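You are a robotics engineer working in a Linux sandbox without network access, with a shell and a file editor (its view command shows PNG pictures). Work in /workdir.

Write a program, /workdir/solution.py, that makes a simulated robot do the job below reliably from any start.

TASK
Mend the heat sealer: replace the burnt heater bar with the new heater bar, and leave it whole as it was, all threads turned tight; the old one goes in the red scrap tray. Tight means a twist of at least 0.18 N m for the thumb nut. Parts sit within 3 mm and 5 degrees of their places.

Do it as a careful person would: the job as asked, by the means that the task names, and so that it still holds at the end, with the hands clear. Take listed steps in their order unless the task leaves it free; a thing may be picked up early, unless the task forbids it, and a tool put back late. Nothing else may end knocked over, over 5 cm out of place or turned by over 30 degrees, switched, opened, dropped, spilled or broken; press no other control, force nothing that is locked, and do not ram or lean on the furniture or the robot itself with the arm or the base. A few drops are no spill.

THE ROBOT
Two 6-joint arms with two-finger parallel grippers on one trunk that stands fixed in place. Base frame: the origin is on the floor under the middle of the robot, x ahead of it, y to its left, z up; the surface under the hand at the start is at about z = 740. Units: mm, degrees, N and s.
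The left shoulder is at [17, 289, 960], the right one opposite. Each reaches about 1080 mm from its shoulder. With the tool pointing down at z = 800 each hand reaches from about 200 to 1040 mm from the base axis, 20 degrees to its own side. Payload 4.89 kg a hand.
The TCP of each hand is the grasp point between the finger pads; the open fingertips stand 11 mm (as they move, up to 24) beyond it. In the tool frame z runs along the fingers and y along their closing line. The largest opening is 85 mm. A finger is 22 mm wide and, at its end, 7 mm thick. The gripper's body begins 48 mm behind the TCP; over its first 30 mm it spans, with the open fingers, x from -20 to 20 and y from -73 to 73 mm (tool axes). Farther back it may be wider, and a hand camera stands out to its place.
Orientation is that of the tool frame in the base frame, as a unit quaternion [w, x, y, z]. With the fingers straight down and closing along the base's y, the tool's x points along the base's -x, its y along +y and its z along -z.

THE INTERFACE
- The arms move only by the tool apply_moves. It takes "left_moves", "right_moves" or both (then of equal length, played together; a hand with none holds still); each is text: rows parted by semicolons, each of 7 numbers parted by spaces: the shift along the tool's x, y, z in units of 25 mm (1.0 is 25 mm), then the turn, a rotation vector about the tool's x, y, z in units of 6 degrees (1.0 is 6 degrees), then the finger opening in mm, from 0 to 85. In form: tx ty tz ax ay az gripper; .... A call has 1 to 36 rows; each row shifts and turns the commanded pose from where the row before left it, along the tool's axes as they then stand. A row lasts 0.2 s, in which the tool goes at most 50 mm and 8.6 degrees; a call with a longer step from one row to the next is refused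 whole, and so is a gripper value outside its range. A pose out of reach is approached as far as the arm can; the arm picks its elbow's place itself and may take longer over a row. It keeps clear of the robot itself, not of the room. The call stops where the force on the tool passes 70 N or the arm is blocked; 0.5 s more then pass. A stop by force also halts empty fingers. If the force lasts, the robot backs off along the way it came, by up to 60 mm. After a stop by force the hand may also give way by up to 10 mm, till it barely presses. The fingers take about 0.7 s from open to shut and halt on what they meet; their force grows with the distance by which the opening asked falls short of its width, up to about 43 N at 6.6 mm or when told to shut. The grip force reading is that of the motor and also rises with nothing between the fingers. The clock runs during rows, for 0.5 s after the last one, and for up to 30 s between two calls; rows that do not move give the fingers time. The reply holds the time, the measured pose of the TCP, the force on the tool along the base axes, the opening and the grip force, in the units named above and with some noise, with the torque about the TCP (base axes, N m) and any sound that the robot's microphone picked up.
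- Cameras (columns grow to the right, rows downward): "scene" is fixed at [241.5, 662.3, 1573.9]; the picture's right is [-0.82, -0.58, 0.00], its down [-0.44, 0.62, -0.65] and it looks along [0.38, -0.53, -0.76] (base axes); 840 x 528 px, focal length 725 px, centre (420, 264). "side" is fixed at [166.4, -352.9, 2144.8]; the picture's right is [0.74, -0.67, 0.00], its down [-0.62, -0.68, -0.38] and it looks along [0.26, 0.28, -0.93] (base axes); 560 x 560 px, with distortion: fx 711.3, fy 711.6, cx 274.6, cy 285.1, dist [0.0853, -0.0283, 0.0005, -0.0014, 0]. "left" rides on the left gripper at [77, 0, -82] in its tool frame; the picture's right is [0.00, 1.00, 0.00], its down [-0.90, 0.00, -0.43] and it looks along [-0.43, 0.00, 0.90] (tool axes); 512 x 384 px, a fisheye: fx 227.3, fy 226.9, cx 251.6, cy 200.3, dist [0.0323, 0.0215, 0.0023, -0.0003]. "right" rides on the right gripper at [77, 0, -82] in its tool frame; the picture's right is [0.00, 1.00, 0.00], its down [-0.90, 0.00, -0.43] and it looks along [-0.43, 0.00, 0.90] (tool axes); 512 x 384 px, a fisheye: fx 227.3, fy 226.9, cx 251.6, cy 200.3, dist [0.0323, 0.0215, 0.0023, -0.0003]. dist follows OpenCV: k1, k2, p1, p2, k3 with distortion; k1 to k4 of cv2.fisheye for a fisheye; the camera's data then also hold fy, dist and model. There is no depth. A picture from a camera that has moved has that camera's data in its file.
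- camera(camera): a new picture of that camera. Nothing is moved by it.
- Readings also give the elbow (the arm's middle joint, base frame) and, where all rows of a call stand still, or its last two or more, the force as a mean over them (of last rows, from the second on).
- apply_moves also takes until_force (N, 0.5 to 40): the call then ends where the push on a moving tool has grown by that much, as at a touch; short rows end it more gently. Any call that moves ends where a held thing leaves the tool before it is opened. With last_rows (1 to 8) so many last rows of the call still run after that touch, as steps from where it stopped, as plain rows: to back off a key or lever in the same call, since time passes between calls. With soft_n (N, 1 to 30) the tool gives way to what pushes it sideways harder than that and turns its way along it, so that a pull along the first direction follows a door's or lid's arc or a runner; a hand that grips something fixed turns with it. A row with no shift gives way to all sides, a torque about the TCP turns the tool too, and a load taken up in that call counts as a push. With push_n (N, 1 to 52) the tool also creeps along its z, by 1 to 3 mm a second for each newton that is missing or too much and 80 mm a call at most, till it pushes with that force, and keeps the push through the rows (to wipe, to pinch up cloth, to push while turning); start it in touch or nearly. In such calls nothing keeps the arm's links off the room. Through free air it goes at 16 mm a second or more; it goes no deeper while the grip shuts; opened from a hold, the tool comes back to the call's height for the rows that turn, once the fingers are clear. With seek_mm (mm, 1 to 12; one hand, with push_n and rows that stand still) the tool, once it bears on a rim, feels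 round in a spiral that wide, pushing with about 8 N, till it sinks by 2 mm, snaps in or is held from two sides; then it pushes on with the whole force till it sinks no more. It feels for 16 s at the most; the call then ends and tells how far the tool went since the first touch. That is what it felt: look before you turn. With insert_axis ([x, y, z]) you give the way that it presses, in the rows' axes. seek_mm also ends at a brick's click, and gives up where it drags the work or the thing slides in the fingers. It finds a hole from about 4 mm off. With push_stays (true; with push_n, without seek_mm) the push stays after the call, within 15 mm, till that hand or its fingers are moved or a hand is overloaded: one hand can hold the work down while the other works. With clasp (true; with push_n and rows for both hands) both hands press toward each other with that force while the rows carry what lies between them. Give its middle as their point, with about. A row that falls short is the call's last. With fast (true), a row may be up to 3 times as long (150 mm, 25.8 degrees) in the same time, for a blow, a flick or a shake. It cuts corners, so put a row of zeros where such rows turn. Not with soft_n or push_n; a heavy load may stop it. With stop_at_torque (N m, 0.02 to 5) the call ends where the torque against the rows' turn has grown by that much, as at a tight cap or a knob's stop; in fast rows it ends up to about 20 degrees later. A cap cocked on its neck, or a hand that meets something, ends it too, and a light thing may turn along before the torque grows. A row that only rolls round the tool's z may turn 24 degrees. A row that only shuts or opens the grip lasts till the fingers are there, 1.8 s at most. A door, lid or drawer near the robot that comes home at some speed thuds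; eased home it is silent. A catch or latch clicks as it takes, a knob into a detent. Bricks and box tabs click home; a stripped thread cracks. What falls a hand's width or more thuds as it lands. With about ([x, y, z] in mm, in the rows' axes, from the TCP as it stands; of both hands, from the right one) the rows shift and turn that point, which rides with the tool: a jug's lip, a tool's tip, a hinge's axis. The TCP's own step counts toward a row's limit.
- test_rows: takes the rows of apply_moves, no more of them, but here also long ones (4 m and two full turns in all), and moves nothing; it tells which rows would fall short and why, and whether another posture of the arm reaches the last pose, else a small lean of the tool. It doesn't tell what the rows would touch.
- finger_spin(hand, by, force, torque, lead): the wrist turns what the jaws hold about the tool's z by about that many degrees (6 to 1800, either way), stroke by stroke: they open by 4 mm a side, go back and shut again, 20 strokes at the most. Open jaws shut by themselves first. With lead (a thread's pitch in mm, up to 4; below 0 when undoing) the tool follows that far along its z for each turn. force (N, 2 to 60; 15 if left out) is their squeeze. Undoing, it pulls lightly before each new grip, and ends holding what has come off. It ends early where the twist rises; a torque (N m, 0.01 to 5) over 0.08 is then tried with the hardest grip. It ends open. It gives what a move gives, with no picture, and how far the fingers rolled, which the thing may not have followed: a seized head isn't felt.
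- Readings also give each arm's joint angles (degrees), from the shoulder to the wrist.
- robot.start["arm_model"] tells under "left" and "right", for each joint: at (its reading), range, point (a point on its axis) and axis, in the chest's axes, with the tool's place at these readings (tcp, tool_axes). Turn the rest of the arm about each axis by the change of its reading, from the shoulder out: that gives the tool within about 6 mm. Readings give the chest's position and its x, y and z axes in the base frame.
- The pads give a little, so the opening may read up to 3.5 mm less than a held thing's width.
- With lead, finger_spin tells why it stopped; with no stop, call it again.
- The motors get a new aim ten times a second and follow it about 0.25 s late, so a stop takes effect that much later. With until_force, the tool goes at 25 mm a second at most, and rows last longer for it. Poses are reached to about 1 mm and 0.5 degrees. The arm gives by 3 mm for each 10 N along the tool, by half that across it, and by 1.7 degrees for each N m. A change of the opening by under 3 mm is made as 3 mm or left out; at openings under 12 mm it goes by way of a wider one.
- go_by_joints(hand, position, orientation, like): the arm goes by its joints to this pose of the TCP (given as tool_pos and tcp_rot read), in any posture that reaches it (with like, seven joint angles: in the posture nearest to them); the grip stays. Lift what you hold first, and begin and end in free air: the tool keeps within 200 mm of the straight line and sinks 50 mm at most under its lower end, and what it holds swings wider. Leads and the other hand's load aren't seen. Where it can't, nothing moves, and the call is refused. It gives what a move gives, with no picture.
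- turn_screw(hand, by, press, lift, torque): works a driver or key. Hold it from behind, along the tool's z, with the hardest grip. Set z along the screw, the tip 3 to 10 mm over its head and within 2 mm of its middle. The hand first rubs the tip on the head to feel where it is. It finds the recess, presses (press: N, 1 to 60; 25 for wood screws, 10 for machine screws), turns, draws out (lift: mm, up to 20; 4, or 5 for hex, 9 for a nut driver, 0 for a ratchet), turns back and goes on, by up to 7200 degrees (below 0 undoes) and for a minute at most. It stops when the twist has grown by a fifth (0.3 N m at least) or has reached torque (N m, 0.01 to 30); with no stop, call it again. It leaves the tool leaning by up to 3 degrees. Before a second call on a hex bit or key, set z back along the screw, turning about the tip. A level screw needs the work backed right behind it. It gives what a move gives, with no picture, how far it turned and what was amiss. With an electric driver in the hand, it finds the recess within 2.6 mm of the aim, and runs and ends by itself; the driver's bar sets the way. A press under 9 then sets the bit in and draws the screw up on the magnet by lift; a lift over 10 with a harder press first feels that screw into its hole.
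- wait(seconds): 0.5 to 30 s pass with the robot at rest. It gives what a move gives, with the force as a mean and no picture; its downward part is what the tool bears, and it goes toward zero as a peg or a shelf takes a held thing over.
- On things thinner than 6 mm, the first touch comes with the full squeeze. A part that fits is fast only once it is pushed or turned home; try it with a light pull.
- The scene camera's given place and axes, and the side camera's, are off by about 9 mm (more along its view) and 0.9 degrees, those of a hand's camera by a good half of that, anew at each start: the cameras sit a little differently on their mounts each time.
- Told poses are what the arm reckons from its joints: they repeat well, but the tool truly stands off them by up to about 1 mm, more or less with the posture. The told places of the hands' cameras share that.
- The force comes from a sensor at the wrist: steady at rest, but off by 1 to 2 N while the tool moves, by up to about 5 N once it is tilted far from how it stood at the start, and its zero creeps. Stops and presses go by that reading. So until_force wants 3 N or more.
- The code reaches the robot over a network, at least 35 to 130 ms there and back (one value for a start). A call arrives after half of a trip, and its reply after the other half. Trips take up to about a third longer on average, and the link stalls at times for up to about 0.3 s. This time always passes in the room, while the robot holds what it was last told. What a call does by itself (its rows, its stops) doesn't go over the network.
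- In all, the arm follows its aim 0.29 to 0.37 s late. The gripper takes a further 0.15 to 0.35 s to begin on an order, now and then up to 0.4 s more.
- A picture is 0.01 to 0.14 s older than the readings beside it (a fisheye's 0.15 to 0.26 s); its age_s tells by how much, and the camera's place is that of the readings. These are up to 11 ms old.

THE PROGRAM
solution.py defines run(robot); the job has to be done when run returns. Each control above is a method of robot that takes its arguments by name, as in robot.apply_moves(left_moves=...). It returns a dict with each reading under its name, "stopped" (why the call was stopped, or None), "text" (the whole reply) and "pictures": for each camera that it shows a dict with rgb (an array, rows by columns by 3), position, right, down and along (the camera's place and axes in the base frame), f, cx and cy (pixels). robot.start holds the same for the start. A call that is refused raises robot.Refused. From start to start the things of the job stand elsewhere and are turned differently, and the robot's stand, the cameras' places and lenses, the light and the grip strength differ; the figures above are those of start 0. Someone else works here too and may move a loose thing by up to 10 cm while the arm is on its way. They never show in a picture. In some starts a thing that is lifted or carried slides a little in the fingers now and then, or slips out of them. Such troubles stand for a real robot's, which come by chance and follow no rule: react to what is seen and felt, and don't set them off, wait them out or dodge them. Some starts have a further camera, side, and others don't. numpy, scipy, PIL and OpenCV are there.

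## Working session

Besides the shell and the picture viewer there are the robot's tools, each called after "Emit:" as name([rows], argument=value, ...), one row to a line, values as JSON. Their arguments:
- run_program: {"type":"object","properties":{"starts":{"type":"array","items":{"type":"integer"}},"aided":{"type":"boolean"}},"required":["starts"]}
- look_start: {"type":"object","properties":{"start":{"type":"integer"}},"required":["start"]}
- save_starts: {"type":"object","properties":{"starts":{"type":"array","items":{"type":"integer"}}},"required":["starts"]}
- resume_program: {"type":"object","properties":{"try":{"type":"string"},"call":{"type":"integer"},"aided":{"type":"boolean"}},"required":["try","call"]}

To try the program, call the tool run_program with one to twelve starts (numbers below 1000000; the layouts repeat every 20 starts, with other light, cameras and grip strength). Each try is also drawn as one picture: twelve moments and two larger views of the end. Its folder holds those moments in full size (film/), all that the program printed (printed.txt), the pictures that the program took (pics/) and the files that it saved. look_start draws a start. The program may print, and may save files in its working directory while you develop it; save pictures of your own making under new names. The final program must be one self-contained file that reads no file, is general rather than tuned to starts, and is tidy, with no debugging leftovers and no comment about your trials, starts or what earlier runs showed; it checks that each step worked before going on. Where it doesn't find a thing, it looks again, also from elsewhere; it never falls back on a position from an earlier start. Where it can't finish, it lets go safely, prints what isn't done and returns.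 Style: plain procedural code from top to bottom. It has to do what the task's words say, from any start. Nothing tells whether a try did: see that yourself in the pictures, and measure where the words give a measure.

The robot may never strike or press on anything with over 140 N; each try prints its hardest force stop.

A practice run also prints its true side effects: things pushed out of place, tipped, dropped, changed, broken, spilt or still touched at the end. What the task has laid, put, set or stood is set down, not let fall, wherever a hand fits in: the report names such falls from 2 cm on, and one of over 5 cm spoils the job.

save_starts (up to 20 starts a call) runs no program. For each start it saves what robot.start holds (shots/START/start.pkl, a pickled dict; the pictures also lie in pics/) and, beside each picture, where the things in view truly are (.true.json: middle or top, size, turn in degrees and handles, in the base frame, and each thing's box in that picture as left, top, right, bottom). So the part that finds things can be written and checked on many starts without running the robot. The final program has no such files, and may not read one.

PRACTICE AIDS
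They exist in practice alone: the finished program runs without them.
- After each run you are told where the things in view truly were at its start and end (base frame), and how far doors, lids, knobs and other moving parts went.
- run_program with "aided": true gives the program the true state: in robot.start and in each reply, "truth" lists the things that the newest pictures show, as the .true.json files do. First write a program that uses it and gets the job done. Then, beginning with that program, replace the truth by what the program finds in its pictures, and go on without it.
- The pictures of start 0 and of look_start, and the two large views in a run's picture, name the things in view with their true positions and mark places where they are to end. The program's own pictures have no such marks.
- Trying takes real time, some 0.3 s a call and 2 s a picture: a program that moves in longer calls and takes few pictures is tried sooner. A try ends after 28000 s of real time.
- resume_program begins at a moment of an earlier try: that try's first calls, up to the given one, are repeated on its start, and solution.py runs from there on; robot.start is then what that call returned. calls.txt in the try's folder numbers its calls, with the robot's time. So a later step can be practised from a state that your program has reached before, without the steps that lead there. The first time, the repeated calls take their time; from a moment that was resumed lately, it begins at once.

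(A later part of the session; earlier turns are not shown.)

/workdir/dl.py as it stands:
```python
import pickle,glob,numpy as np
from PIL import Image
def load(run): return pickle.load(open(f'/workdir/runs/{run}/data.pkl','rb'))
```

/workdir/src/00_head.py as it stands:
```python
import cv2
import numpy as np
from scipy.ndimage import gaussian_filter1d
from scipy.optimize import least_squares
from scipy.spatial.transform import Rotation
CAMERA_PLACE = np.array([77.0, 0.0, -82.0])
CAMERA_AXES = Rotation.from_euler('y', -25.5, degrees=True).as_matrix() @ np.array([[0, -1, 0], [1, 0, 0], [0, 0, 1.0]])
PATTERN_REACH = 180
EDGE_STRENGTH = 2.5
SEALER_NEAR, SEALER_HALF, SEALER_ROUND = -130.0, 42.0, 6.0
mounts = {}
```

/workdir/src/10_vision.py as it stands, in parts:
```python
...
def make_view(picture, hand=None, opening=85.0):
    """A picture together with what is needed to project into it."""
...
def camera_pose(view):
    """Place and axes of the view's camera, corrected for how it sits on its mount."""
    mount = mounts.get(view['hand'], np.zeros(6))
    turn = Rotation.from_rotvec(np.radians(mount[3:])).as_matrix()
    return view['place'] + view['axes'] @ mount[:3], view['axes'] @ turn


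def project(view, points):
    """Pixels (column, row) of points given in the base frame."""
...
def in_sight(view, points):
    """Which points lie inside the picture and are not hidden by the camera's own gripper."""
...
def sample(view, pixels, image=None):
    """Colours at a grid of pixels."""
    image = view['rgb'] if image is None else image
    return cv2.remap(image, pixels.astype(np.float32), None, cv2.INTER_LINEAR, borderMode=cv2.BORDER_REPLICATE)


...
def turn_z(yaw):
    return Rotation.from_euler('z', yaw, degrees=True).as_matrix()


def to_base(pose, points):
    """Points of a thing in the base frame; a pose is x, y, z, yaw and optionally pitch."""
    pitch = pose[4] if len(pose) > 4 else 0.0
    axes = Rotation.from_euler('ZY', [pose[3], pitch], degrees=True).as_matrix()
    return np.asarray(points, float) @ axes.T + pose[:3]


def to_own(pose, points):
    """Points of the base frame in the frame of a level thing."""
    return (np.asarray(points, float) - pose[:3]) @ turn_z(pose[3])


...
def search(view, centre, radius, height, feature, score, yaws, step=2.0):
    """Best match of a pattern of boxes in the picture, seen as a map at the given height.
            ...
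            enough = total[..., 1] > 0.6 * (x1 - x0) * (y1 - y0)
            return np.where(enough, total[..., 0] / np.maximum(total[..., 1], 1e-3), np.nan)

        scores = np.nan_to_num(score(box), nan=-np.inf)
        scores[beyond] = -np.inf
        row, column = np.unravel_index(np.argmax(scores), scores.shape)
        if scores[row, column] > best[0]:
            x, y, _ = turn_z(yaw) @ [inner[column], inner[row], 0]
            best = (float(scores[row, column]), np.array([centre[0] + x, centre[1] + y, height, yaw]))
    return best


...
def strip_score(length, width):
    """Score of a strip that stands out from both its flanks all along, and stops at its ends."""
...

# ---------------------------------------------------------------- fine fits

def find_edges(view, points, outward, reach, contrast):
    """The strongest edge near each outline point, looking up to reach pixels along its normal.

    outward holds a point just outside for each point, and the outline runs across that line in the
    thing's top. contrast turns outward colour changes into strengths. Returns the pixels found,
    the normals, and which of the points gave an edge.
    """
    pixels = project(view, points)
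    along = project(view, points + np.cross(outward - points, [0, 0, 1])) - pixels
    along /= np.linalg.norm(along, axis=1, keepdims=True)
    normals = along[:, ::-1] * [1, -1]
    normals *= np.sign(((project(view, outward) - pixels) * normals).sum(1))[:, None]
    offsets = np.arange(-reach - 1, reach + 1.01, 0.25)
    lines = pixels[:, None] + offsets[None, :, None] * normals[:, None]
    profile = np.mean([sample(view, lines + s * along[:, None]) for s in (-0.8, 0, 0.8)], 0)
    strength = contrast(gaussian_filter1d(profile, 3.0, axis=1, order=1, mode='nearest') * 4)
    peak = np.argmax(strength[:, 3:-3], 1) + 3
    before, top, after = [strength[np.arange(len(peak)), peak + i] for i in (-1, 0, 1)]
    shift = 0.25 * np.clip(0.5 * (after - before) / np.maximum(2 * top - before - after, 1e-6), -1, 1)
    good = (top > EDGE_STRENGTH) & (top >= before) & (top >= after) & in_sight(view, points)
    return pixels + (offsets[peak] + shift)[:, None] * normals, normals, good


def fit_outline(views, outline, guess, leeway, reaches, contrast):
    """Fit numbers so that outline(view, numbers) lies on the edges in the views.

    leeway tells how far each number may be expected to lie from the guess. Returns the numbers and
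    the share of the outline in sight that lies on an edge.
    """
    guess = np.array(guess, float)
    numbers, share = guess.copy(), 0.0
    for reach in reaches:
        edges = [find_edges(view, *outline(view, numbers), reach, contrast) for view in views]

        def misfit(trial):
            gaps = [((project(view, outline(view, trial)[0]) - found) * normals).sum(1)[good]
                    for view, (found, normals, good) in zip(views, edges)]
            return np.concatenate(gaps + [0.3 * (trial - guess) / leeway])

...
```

View /workdir/tmp/a.png

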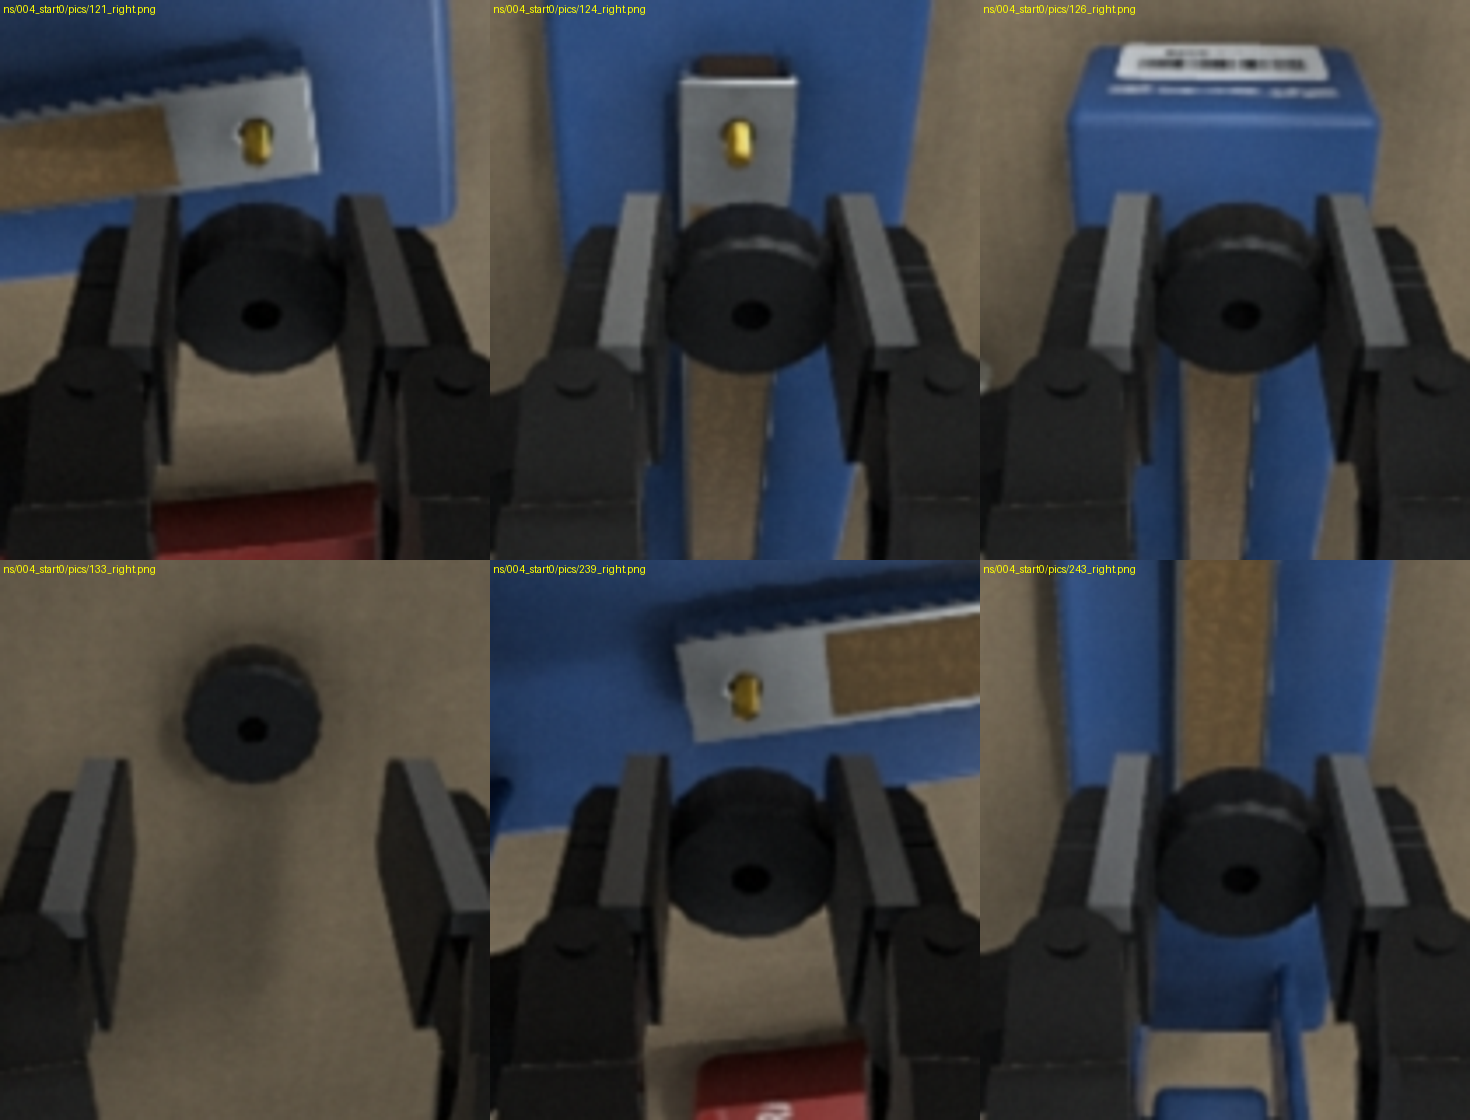

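View /workdir/tmp/b.png

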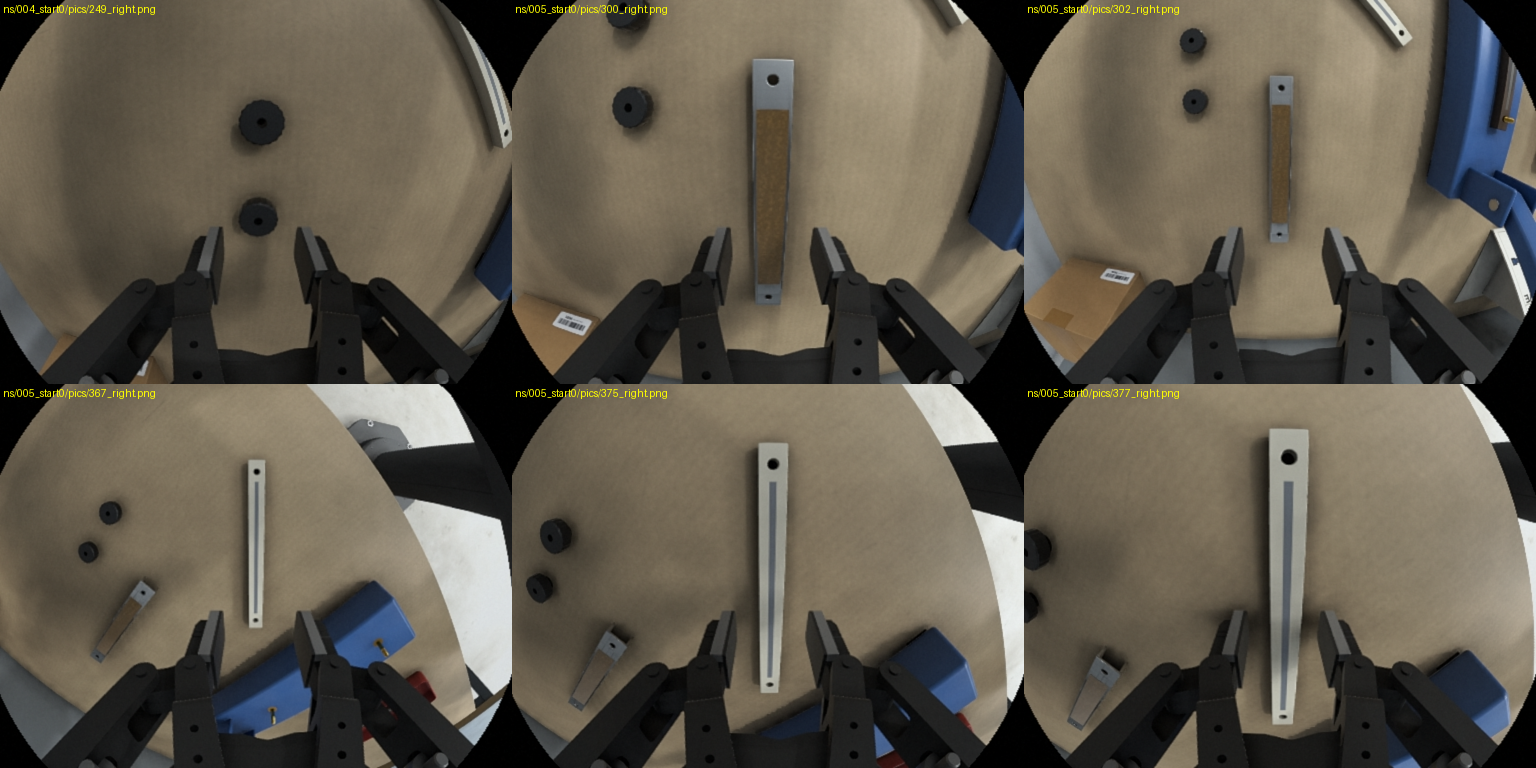

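```bash
cd /workdir && python3 - <<'E'
s=open('src/10_vision.py').read()
i=s.index('# ---------------------------------------------------------------- fine fits')
s=s[:i]+'''# ---------------------------------------------------------------- fine fits
#
# A shape lists outline points in a thing's own frame, one to a row: x, y, z, the outward direction
# (x, y), and how the colour (red, green, blue) changes when the outline is crossed outward.

def line_shape(start, end, count, outward, change):
    """A straight piece of outline in the top of a thing."""
    return np.hstack([np.linspace([*start, 0], [*end, 0], count), np.tile([*outward, *change], (count, 1))])


def box_shape(length, width, change, counts=(40, 12)):
    """A rectangle in the top of a thing, without its corners."""
    x, y, gap = length / 2, width / 2, min(1.5, width / 4)
    return np.vstack([line_shape((2 - x, s * y), (x - 2, s * y), counts[0], (0, s), change) for s in (-1, 1)]
                     + [line_shape((s * x, gap - y), (s * x, y - gap), counts[1], (s, 0), change) for s in (-1, 1)])


def ring_shape(x, radius, count, change):
    """A circle in the top of a thing."""
    angles = (np.arange(count) + 0.5) * 2 * np.pi / count
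    rays = np.column_stack([np.cos(angles), np.sin(angles)])
    return np.hstack([[x, 0] + radius * rays, np.zeros((count, 1)), rays, np.tile(change, (count, 1))])


def sealer_shape(eye):
    """The skyline of the rounded top edges of the sealer's body, as seen from a point above it."""
    shape = np.vstack([line_shape((SEALER_NEAR + 12, s * SEALER_HALF), (125, s * SEALER_HALF), 50, (0, s), LESS_BLUE)
                       for s in (-1, 1)] + [line_shape((SEALER_NEAR, -30), (SEALER_NEAR, 30), 30, (-1, 0), LESS_BLUE)])
    outward = np.pad(shape[:, 3:5], ((0, 0), (0, 1)))
    core = shape[:, :3] - SEALER_ROUND * (outward + UP)
    slope = np.arctan2(((core - eye) * outward).sum(1), eye[2] - core[:, 2])[:, None]
    shape[:, :3] = core + SEALER_ROUND * (np.cos(slope) * outward + np.sin(slope) * UP)
    return shape


def new_bar_shape(eye):
    """The white bar with its two holes and its grey heater strip."""
    return np.vstack([box_shape(PART_LENGTH, BAR_WIDTH, DARKER), box_shape(*STRIP_SIZE, LIGHTER, (30, 4)),
                      ring_shape(-STUD_X, BAR_HOLE, 16, LIGHTER), ring_shape(STUD_X, BAR_HOLE, 16, LIGHTER)])


def cover_shape(eye):
    """The steel cover with its brown tape."""
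    return np.vstack([box_shape(PART_LENGTH, COVER_WIDTH, (-0.5, 0, -0.5), (24, 8)), box_shape(*TAPE_SIZE, (0, 0, 1))])


def nut_shape(eye):
    """The skyline of a thumb nut's head: its upper rim on the far side, its lower rim on the near side."""
    shape = ring_shape(0, NUT_RADIUS, 48, LIGHTER)
    shape[((shape[:, :2] - eye[:2]) * shape[:, 3:5]).sum(1) < 0, 2] = -NUT_HEAD
    return shape


def find_edges(view, pose, shape, reach):
    """The strongest edge near each outline point, looking up to reach pixels along its normal.

    Returns the pixels found, the normals, and which of the points gave an edge.
    """
    points = to_base(pose, shape[:, :3])
    outward = np.pad(shape[:, 3:5], ((0, 0), (0, 1)))
    pixels = project(view, points)
    along = project(view, to_base(pose, shape[:, :3] + 0.5 * np.cross(outward, UP))) - pixels
    along /= np.linalg.norm(along, axis=1, keepdims=True)
    normals = along[:, ::-1] * [1, -1]
    normals *= np.sign(((project(view, to_base(pose, shape[:, :3] + 0.5 * outward)) - pixels) * normals).sum(1))[:, None]
    offsets = np.arange(-reach - 1, reach + 1.01, 0.25)
    lines = pixels[:, None] + offsets[None, :, None] * normals[:, None]
    profile = np.mean([sample(view, lines + s * along[:, None]) for s in (-0.8, 0, 0.8)], 0)
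    strength = 4 * gaussian_filter1d((profile * shape[:, None, 5:]).sum(-1), 3.0, axis=1, order=1, mode='nearest')
    peak = np.argmax(strength[:, 3:-3], 1) + 3
    before, top, after = [strength[np.arange(len(peak)), peak + i] for i in (-1, 0, 1)]
    shift = 0.25 * np.clip(0.5 * (after - before) / np.maximum(2 * top - before - after, 1e-6), -1, 1)
    good = (top > EDGE_STRENGTH) & (top >= before) & (top >= after) & in_sight(view, points)
    return pixels + (offsets[peak] + shift)[:, None] * normals, normals, good


def fit_pose(views, shape_from, guess, leeway, reaches):
    """Fit a thing's pose so that its shape lies on the edges in the views.

    leeway tells how far each number may be expected to lie from the guess. Six further numbers after the
    pose's five fit the camera's seat on its mount too. Returns the pose and the share of the outline
    that lies on an edge, for the worse of its lengthwise and crosswise parts.
    """
    def pose_of(numbers):
        if len(numbers) > 5:
            mounts[views[0]['hand']] = numbers[5:]
        return numbers[:5]

    guess, leeway = np.array(guess, float), np.array(leeway, float)
    numbers = guess.copy()
    for reach in reaches:
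        pose = pose_of(numbers)
        shapes = [shape_from(to_own(pose, camera_pose(view)[0])) for view in views]
        edges = [find_edges(view, pose, shape, reach) for view, shape in zip(views, shapes)]
        good = np.concatenate([edge[2] for edge in edges])

        def gaps(trial):
            return np.concatenate([((project(view, to_base(pose_of(trial), shape[:, :3])) - found) * normals).sum(1)
                                   for view, shape, (found, normals, _) in zip(views, shapes, edges)])

        numbers = least_squares(lambda trial: np.r_[gaps(trial)[good], 0.3 * (trial - guess) / leeway], numbers,
                                loss='cauchy', f_scale=0.2 * reach, x_scale=leeway, max_nfev=20).x
    hits = good & (np.abs(gaps(numbers)) < 0.8)
    seen = np.concatenate([in_sight(view, to_base(numbers[:5], shape[:, :3])) for view, shape in zip(views, shapes)])
    crosswise = np.abs(np.vstack(shapes)[:, 3]) > 0.7
    return numbers[:5], min((hits & part).sum() / max((seen & part).sum(), 0.3 * part.sum())
                            for part in (crosswise, ~crosswise))
'''
s=s.replace('''def to_base(pose, points):
    """Points of a thing in the base frame; a pose is x, y, z, yaw and optionally pitch."""
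    pitch = pose[4] if len(pose) > 4 else 0.0
    axes = Rotation.from_euler('ZY', [pose[3], pitch], degrees=True).as_matrix()
    return np.asarray(points, float) @ axes.T + pose[:3]


def to_own(pose, points):
    """Points of the base frame in the frame of a level thing."""
    return (np.asarray(points, float) - pose[:3]) @ turn_z(pose[3])
''','''def axes_of(pose):
    """The axes of a thing; its pose is x, y, z of the middle of its top, its yaw and its pitch."""
    return Rotation.from_euler('ZY', pose[3:5], degrees=True).as_matrix()


def to_base(pose, points):
    """Points of a thing's own frame in the base frame."""
    return np.asarray(points, float) @ axes_of(pose).T + pose[:3]


def to_own(pose, points):
    """Points of the base frame in a thing's own frame."""
    return (np.asarray(points, float) - pose[:3]) @ axes_of(pose)
''').replace("centre[1] + y, height, yaw])","centre[1] + y, height, yaw, 0])")
open('src/10_vision.py','w').write(s)
E
cat >> src/00_head.py <<'E'
UP = np.array([0.0, 0.0, 1.0])
LESS_BLUE, DARKER, LIGHTER = (1, 0, -1), (-0.4, -0.2, -0.4), (0.4, 0.2, 0.4)
PART_LENGTH, BAR_WIDTH, COVER_WIDTH, STUD_X = 194.0, 16.0, 23.0, 85.0
STRIP_SIZE, TAPE_SIZE, BAR_HOLE = (146.0, 3.8), (142.0, 19.0), 3.2
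NUT_RADIUS, NUT_HEAD = 12.8, 10.0
E
cat src/00_head.py src/10_vision.py > vis.py
cat > t5.py <<'E'
from dl import *
import vis,time,json,sys
from vis import *
np.set_printoptions(precision=2,suppress=True,linewidth=190)
def cal(d,h):
    vis.mounts.clear()
    c=[t for t in d[0]['truth'] if t['name']=='jaw cover'][0]['centre']
    vs={x['tag']:make_view(x['pic'],h,x['read'][h+'_grip_width']) for x in d if x['hand']==h}
    ps,sh=fit_pose([vs['cal%d'%k] for k in range(4)],sealer_shape,[c[0],c[1],796,0,0]+[0]*6,[8,8,.01,3,.01,5,5,7,.7,.7,.7],(20,10,4,2))
    return vs,ps,sh
def resid(v,pose,shape):
    f,n,g=find_edges(v,pose,shape,2.5)
    out=np.pad(shape[:,3:5],((0,0),(0,1)))
    p0=project(v,to_base(pose,shape[:,:3]));p1=project(v,to_base(pose,shape[:,:3]+out*.1))
    r=((f-p0)*n).sum(1)/(((p1-p0)*n).sum(1)*10); r[~g]=np.nan; return r
if __name__=='__main__':
  for s in (1,3,6,11,12,15,18,19):
    d=load('012_start%d'%s); h='right'
    vs,ps,sh=cal(d,h)
    T={x['tag']:([t for t in x['truth'] if t['name']=='new heater bar']+[None])[0] for x in d if x['hand']==h}
    print('== start',s,'%.2f'%sh,T['bar900'])
    for tag in('high','side','bar900','bar825'):
        if T.get(tag) is None: continue
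        t0=time.time()
        sc,p=search(vs[tag],ps[:2]+[0,-100],330,752,paleness,strip_score(194,16),range(-90,90,3),step=3)
        p2,sh=fit_pose([vs[tag]],new_bar_shape,p,[5,5,.01,3,.01],(5,3,2))
        tr=np.r_[T[tag]['centre'][:2],752,T[tag]['yaw']+90,0]
        e=lambda p:np.r_[(p-tr)[:2],((p-tr)[3]+90)%180-90]
        print(tag,'%.2f'%sc,e(p),e(p2),'%.2f %.1fs'%(sh,time.time()-t0))
    for tag in('held','hover'):
        if T.get(tag) is None: continue
        v=vs[tag]; x=[x for x in d if x['tag']==tag][0]; tp=np.array(x['read']['right_tool_pos']);R=v['tool_axes']
        g=np.r_[tp-[0,0,14.5],np.degrees(np.arctan2(-R[0,1],R[1,1])),0]
        p,sh=fit_pose([v],new_bar_shape,g,[4,2,4,1,4],(8,4,2,2))
        r=resid(v,p,new_bar_shape(0))
        print(tag,p-g,'%.2f'%sh,np.array([np.nanmedian(r[a:b]) for a,b in[(0,80),(80,92),(92,104),(104,164),(164,168),(168,172),(172,188),(188,204)]]))
        if tag=='hover':
            q,sh=fit_pose([v],sealer_shape,ps,[5,5,.01,2,.01],(6,3,2)); print('   sealer',q-ps,'%.2f'%sh,'rel',p-q)
E
python3 t5.py 2>&1 | grep -v Warn
```

```text
  print(tag,p-g,'%.2f'%sh,np.array([np.nanmedian(r[a:b]) for a,b in[(0,80),(80,92),(92,104),(104,164),(164,168),(168,172),(172,188),(188,204)]]))
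== start 1 1.00 {'name': 'new heater bar', 'centre': [596.0, -235.0, 746.0], 'size': [16.0, 194.0, 12.0], 'yaw': -63.0, 'tilt': 0, 'foot_top_z': [740.0, 752.0]}
high 0.69 [-2.64 -0.31  0.  ] [ 0.36  0.44 -0.51] 0.86 0.3s
side 0.77 [0.03 1.05 0.  ] [ 0.17  0.03 -0.37] 0.90 0.3s
bar900 0.67 [0.03 1.05 0.  ] [ 0.39 -0.35 -0.39] 0.83 0.3s
bar825 0.62 [-2.64 -0.31  0.  ] [ 0.12 -0.32 -0.42] 0.83 0.3s
held [ 1.01  0.32  0.07 -0.15 -0.26] 0.72 [-0.04 -0.     nan  0.02   nan  2.44  0.23 -0.22]
hover [ 1.5  -0.4   1.   -0.09  0.59] 0.78 [ 0.11 -0.05   nan  0.01   nan  2.33 -0.05 -0.16]
   sealer [ 0.14 -0.21  0.   -0.05  0.  ] 1.00 rel [ 1.3  -1.26 52.9  -0.03  0.58]
== start 3 1.00 {'name': 'new heater bar', 'centre': [375.0, -281.0, 746.0], 'size': [16.0, 194.0, 12.0], 'yaw': 180.0, 'tilt': 0, 'foot_top_z': [740.0, 752.0]}
high 0.75 [1.38 0.1  0.  ] [1.61 0.13 0.33] 0.83 0.4s
side 0.68 [1.38 0.1  0.  ] [ 0.07 -0.53  0.37] 0.83 0.4s
bar900 0.73 [1.38 0.1  0.  ] [ 0.7  -0.57  0.36] 0.83 0.3s
bar825 0.72 [1.38 3.1  0.  ] [ 0.75 -0.38  0.29] 0.83 0.3s
held [ 1.05  0.52 -1.61  0.65 -0.3 ] 0.81 [-0.07 -0.01 -0.12  0.12   nan  2.57  0.24 -0.07]
hover [ 0.02  0.41 -2.56  0.51  0.01] 0.81 [ 0.   -0.02 -0.    0.06   nan  2.41  0.11 -0.17]
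   sealer [ 0.1   0.06  0.   -0.    0.  ] 1.00 rel [-0.15 -0.85 50.34  0.18  0.01]
== start 6 1.00 {'name': 'new heater bar', 'centre': [552.0, -104.0, 746.0], 'size': [16.0, 194.0, 12.0], 'yaw': 35.0, 'tilt': 0, 'foot_top_z': [740.0, 752.0]}
high 0.70 [-0.64 -3.93 -2.  ] [-1.75 -3.35 -1.  ] 0.83 0.3s
side 0.75 [ 0.24  0.22 -2.  ] [-0.47 -2.1  -0.98] 0.92 0.3s
bar900 0.70 [-2.27 -1.41 -2.  ] [-1.33 -1.32 -1.02] 0.83 0.3s
bar825 0.54 [-2.27 -1.41 -2.  ] [-0.79 -1.35 -0.98] 0.83 0.3s
held [ 0.13 -1.69  1.3  -0.82 -0.89] 0.86 [-0.08  0.02   nan  0.05   nan  0.05  0.11   nan]
hover [ 0.72 -0.64  1.59 -0.77 -0.19] 0.82 [-0.03  0.01   nan  0.06   nan -0.01 -0.03   nan]
   sealer [ 0.05 -0.11  0.   -0.07  0.  ] 1.00 rel [ 0.73  0.74 53.09 -0.29 -0.2 ]
== start 11 1.00 {'name': 'new heater bar', 'centre': [473.0, -235.0, 746.0], 'size': [16.0, 194.0, 12.0], 'yaw': -167.0, 'tilt': 0, 'foot_top_z': [740.0, 752.0]}
high 0.91 [2.28 1.94 2.  ] [1.54 0.69 0.71] 0.62 0.3s
side 0.87 [-0.61  1.16  2.  ] [ 0.2  -0.52  0.71] 0.83 0.3s
bar900 0.82 [-1.03  2.66 -1.  ] [ 0.28 -0.47  0.63] 0.83 0.3s
bar825 0.69 [2.28 1.94 2.  ] [ 0.41 -0.74  0.67] 0.83 0.3s
held [-0.05 -0.18 -1.16  0.49 -0.19] 0.83 [-0.05  0.   -0.02  0.06   nan  2.71  0.13 -0.18]
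hover [-0.18 -0.34 -0.8   0.33 -0.27] 0.83 [ 0.01 -0.03 -0.07  0.06   nan  2.65  0.04 -0.3 ]
   sealer [-0.02 -0.13 -0.    0.01 -0.  ] 1.00 rel [ 0.93 -0.19 51.6   0.11 -0.27]
== start 12 1.00 {'name': 'new heater bar', 'centre': [668.0, 41.0, 746.0], 'size': [16.0, 194.0, 12.0], 'yaw': 104.0, 'tilt': 0, 'foot_top_z': [740.0, 752.0]}
high 0.15 [-124.27  -55.72   -8.  ] [-127.45  -51.21   -9.39] 0.16 0.3s
side 0.37 [-64.96 -94.77 -14.  ] [-64.02 -81.47 -13.98] 0.19 0.3s
bar900 0.58 [-3.39 -0.13  1.  ] [-1.16 -0.08  0.19] 0.83 0.3s
bar825 0.49 [-0.49  0.65  1.  ] [-0.98 -0.1   0.16] 0.83 0.3s
held [-1.15  0.27 -6.52  0.23 -0.08] 0.67 [-0.05 -0.01   nan  0.06   nan  2.66  0.14 -0.22]
hover [-1.15  0.78 -0.86  0.42 -3.87] 0.78 [-0.12  0.03   nan -0.05   nan  0.12  0.06   nan]
   sealer [ 0.25 -0.01  0.   -0.05  0.  ] 1.00 rel [-0.84  0.67 51.24  0.06 -3.88]
== start 15 1.00 {'name': 'new heater bar', 'centre': [417.0, -154.0, 746.0], 'size': [16.0, 194.0, 12.0], 'yaw': 174.0, 'tilt': 0, 'foot_top_z': [740.0, 752.0]}
high 0.78 [ 1.52 -2.25  0.  ] [ 0.24 -1.64  0.45] 0.83 0.3s
side 0.70 [-1.46 -1.94  0.  ] [-0.24 -1.58  0.38] 0.83 0.3s
bar900 0.78 [ 1.52 -2.25  0.  ] [ 0.38 -0.83  0.41] 0.83 0.3s
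bar825 0.70 [ 1.52 -2.25  0.  ] [ 0.56 -0.57  0.46] 0.83 0.3s
held [-0.04 -0.02  0.16  0.09 -0.17] 0.78 [-0.11 -0.01   nan  0.05   nan  2.42  0.19 -0.15]
hover [ 0.46  0.39  0.69  0.04 -0.18] 0.78 [ 0.01 -0.06   nan  0.04   nan  2.42  0.08 -0.15]
   sealer [ 0.25  0.23  0.   -0.04  0.  ] 1.00 rel [ 0.32  0.42 51.59  0.3  -0.4 ]
== start 18 1.00 {'name': 'new heater bar', 'centre': [619.0, -358.0, 746.0], 'size': [16.0, 194.0, 12.0], 'yaw': 68.0, 'tilt': 0, 'foot_top_z': [740.0, 752.0]}
high 0.14 [-112.77  237.23   28.  ] [-116.76  240.05   21.44] 0.10 0.3s
side 0.70 [ 0.32 -1.51  1.  ] [ 0.26 -0.86 -0.51] 0.85 0.3s
bar900 0.59 [ 0.32 -1.51  1.  ] [ 0.27 -0.69 -0.57] 0.83 0.3s
bar825 0.56 [-1.76  1.01 -2.  ] [-0.14 -0.05 -0.55] 0.83 0.3s
held [ 0.69  0.41  1.27 -0.13 -0.36] 0.75 [-0.06 -0.     nan  0.    1.24  1.88  0.16  0.05]
hover [ 2.51  2.06  7.9   0.05 -3.7 ] 0.33 [ 0.01   nan   nan   nan  0.01   nan -0.83   nan]
   sealer [ 0.55  0.21 -0.   -0.08 -0.  ] 1.00 rel [ 1.14  0.4  59.    0.18 -3.71]
== start 19 1.00 {'name': 'new heater bar', 'centre': [601.0, -113.0, 746.0], 'size': [16.0, 194.0, 12.0], 'yaw': -61.0, 'tilt': 0, 'foot_top_z': [740.0, 752.0]}
high 0.55 [-2.58  1.07  1.  ] [2.28 1.98 0.64] 0.75 0.3s
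side 0.73 [-2.58  1.07  1.  ] [0.19 1.64 0.75] 0.83 0.3s
bar900 0.60 [0.02 2.57 1.  ] [0.48 1.17 0.67] 0.83 0.3s
bar825 0.53 [0.02 2.57 1.  ] [0.56 1.16 0.71] 0.83 0.3s
held [ 0.17  0.92 -0.88  0.78 -0.19] 0.83 [-0.05 -0.01 -0.13  0.08   nan  2.8   0.27 -0.29]
hover [ 0.32  0.63 -0.35  0.69 -0.1 ] 0.83 [-0.01 -0.04 -0.16  0.09   nan  2.67  0.05 -0.21]
   sealer [ 0.27  0.08  0.   -0.04  0.  ] 1.00 rel [ 0.22  0.47 51.64  0.17 -0.11]
```

```bash
cd /workdir && python3 - <<'E'
import pickle,numpy as np
for s in range(20):
    st=pickle.load(open(f'shots/{s}/start.pkl','rb'))
    print(s,st['left_tool_pos'],np.round(st['left_tcp_rot'],2),st['right_tool_pos'],np.round(st['right_tcp_rot'],2),list(st['pictures']))
print(st.keys()); print([(j['range']) for j in st['arm_model']['right']['joints']] if 'joints' in st['arm_model']['right'] else st['arm_model']['right'])
E
cat runs/012_start18/calls.txt | tail -12 | cut -c1-260; ls runs/012_start18
```

```text
0 [548.1, 117.1, 1070.5] [0. 0. 1. 0.] [575.3, -402.8, 1010.1] [-0.  0.  1.  0.] ['scene', 'right', 'left', 'side']
1 [643.6, 247.3, 1009.8] [0. 0. 1. 0.] [548.1, -342.5, 1027.8] [0. 0. 1. 0.] ['scene', 'right', 'left', 'side']
2 [585.9, 152.2, 1033.9] [0. 0. 1. 0.] [628.5, -306.3, 1104.0] [0. 0. 1. 0.] ['scene', 'right', 'left', 'side']
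3 [545.8, 127.5, 1074.5] [0. 0. 1. 0.] [554.8, -365.6, 1070.0] [0. 0. 1. 0.] ['scene', 'right', 'left', 'side']
4 [625.5, 161.5, 1013.8] [0. 0. 1. 0.] [538.2, -257.3, 1018.9] [0. 0. 1. 0.] ['scene', 'right', 'left', 'side']
5 [680.7, 386.4, 1080.6] [0. 0. 1. 0.] [505.5, -242.2, 1037.9] [0. 0. 1. 0.] ['scene', 'right', 'left', 'side']
6 [575.6, 272.7, 1109.1] [0. 0. 1. 0.] [541.0, -144.4, 1049.0] [0. 0. 1. 0.] ['scene', 'right', 'left', 'side']
7 [538.5, 154.4, 1039.8] [-0.  0.  1. -0.] [502.3, -247.4, 1111.5] [0. 0. 1. 0.] ['scene', 'right', 'left', 'side']
8 [543.0, 291.3, 1092.3] [0. 0. 1. 0.] [564.9, -197.4, 1108.1] [0. 0. 1. 0.] ['scene', 'right', 'left', 'side']
9 [531.8, 292.2, 1020.7] [0. 0. 1. 0.] [536.5, -163.1, 1086.1] [ 0. -0.  1.  0.] ['scene', 'right', 'left', 'side']
10 [660.4, 398.8, 1083.2] [0. 0. 1. 0.] [649.4, -180.5, 1016.1] [0. 0. 1. 0.] ['scene', 'right', 'left', 'side']
11 [682.2, 351.2, 1074.2] [-0. -0.  1.  0.] [520.7, -207.6, 1073.5] [0. 0. 1. 0.] ['scene', 'right', 'left', 'side']
12 [613.3, 289.4, 1047.6] [0. 0. 1. 0.] [632.2, -284.1, 1060.2] [-0.  0.  1.  0.] ['scene', 'right', 'left', 'side']
13 [578.5, 252.4, 1083.0] [ 0.  0.  1. -0.] [626.0, -334.0, 1039.3] [0. 0. 1. 0.] ['scene', 'right', 'left', 'side']
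14 [679.7, 372.1, 1049.9] [-0.  0.  1.  0.] [573.4, -150.7, 1019.0] [0. 0. 1. 0.] ['scene', 'right', 'left', 'side']
15 [534.9, 167.1, 1063.7] [0. 0. 1. 0.] [642.7, -342.1, 1057.6] [-0.  0.  1.  0.] ['scene', 'right', 'left', 'side']
16 [540.8, 367.6, 1107.0] [0. 0. 1. 0.] [557.0, -64.6, 1030.0] [0. 0. 1. 0.] ['scene', 'right', 'left', 'side']
17 [585.9, 144.4, 1062.3] [0. 0. 1. 0.] [549.4, -286.0, 1038.5] [0. 0. 1. 0.] ['scene', 'right', 'left', 'side']
18 [544.3, 133.6, 1041.2] [0. 0. 1. 0.] [576.7, -368.8, 1007.8] [0. 0. 1. 0.] ['scene', 'right', 'left', 'side']
19 [504.5, 360.6, 1041.4] [0. 0. 1. 0.] [651.3, -70.9, 1008.7] [0. 0. 1. 0.] ['scene', 'right', 'left', 'side']
dict_keys(['stopped', 'text', 'time', 'left_tool_pos', 'left_tcp_rot', 'left_wrist_force', 'left_torque', 'left_grip_width', 'left_grasp_force', 'left_joint angles', 'left_elbow', 'right_tool_pos', 'right_tcp_rot', 'right_wrist_force', 'right_torque', 'right_grip_width', 'right_grasp_force', 'right_joint angles', 'right_elbow', 'chest position', 'chest axes', 'pictures', 'arm_model'])
{'at': [19.31, 26.79, 0.0, 76.29, 103.1, 89.99, 19.31], 'range': [[-170.0, 170.0], [-95.0, 112.0], [0.0, 0.0], [2.0, 164.0], [-66.0, 273.0], [-170.0, 170.0], [-175.0, 175.0]], 'point': [[60.0, -420.0, 0.0], [14.4, -289.8, 0.0], [14.4, -289.8, 0.0], [238.5, -350.0, 379.4], [598.8, -223.8, 290.6], [556.8, -103.9, 290.6], [651.2, -70.8, 190.7]], 'axis': [[0.0, 0.0, 1.0], [-0.3307, 0.9437, 0.0], [0.0, 0.0, 0.0], [-0.3307, 0.9437, 0.0], [0.3307, -0.9437, 0.0], [-0.9437, -0.3307, -0.0004], [0.0003, 0.0002, -1.0]], 'slides': [False, False, False, False, False, False, False], 'tcp': [651.3, -70.8, 48.6], 'tool_axes': [[-1.0, -0.0001, -0.0003], [-0.0001, 1.0, 0.0002], [0.0003, 0.0002, -1.0]]}
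31 50.0 s apply_moves
32 50.0 s camera
33 51.4 s apply_moves
34 51.5 s camera
35 52.5 s apply_moves
36 54.5 s apply_moves
37 55.7 s apply_moves
38 55.8 s camera
39 57.1 s apply_moves
40 59.1 s apply_moves
41 60.4 s apply_moves
42 60.4 s camera
calls.txt
data.pkl
film
film.png
pics
printed.txt
solution.py
```

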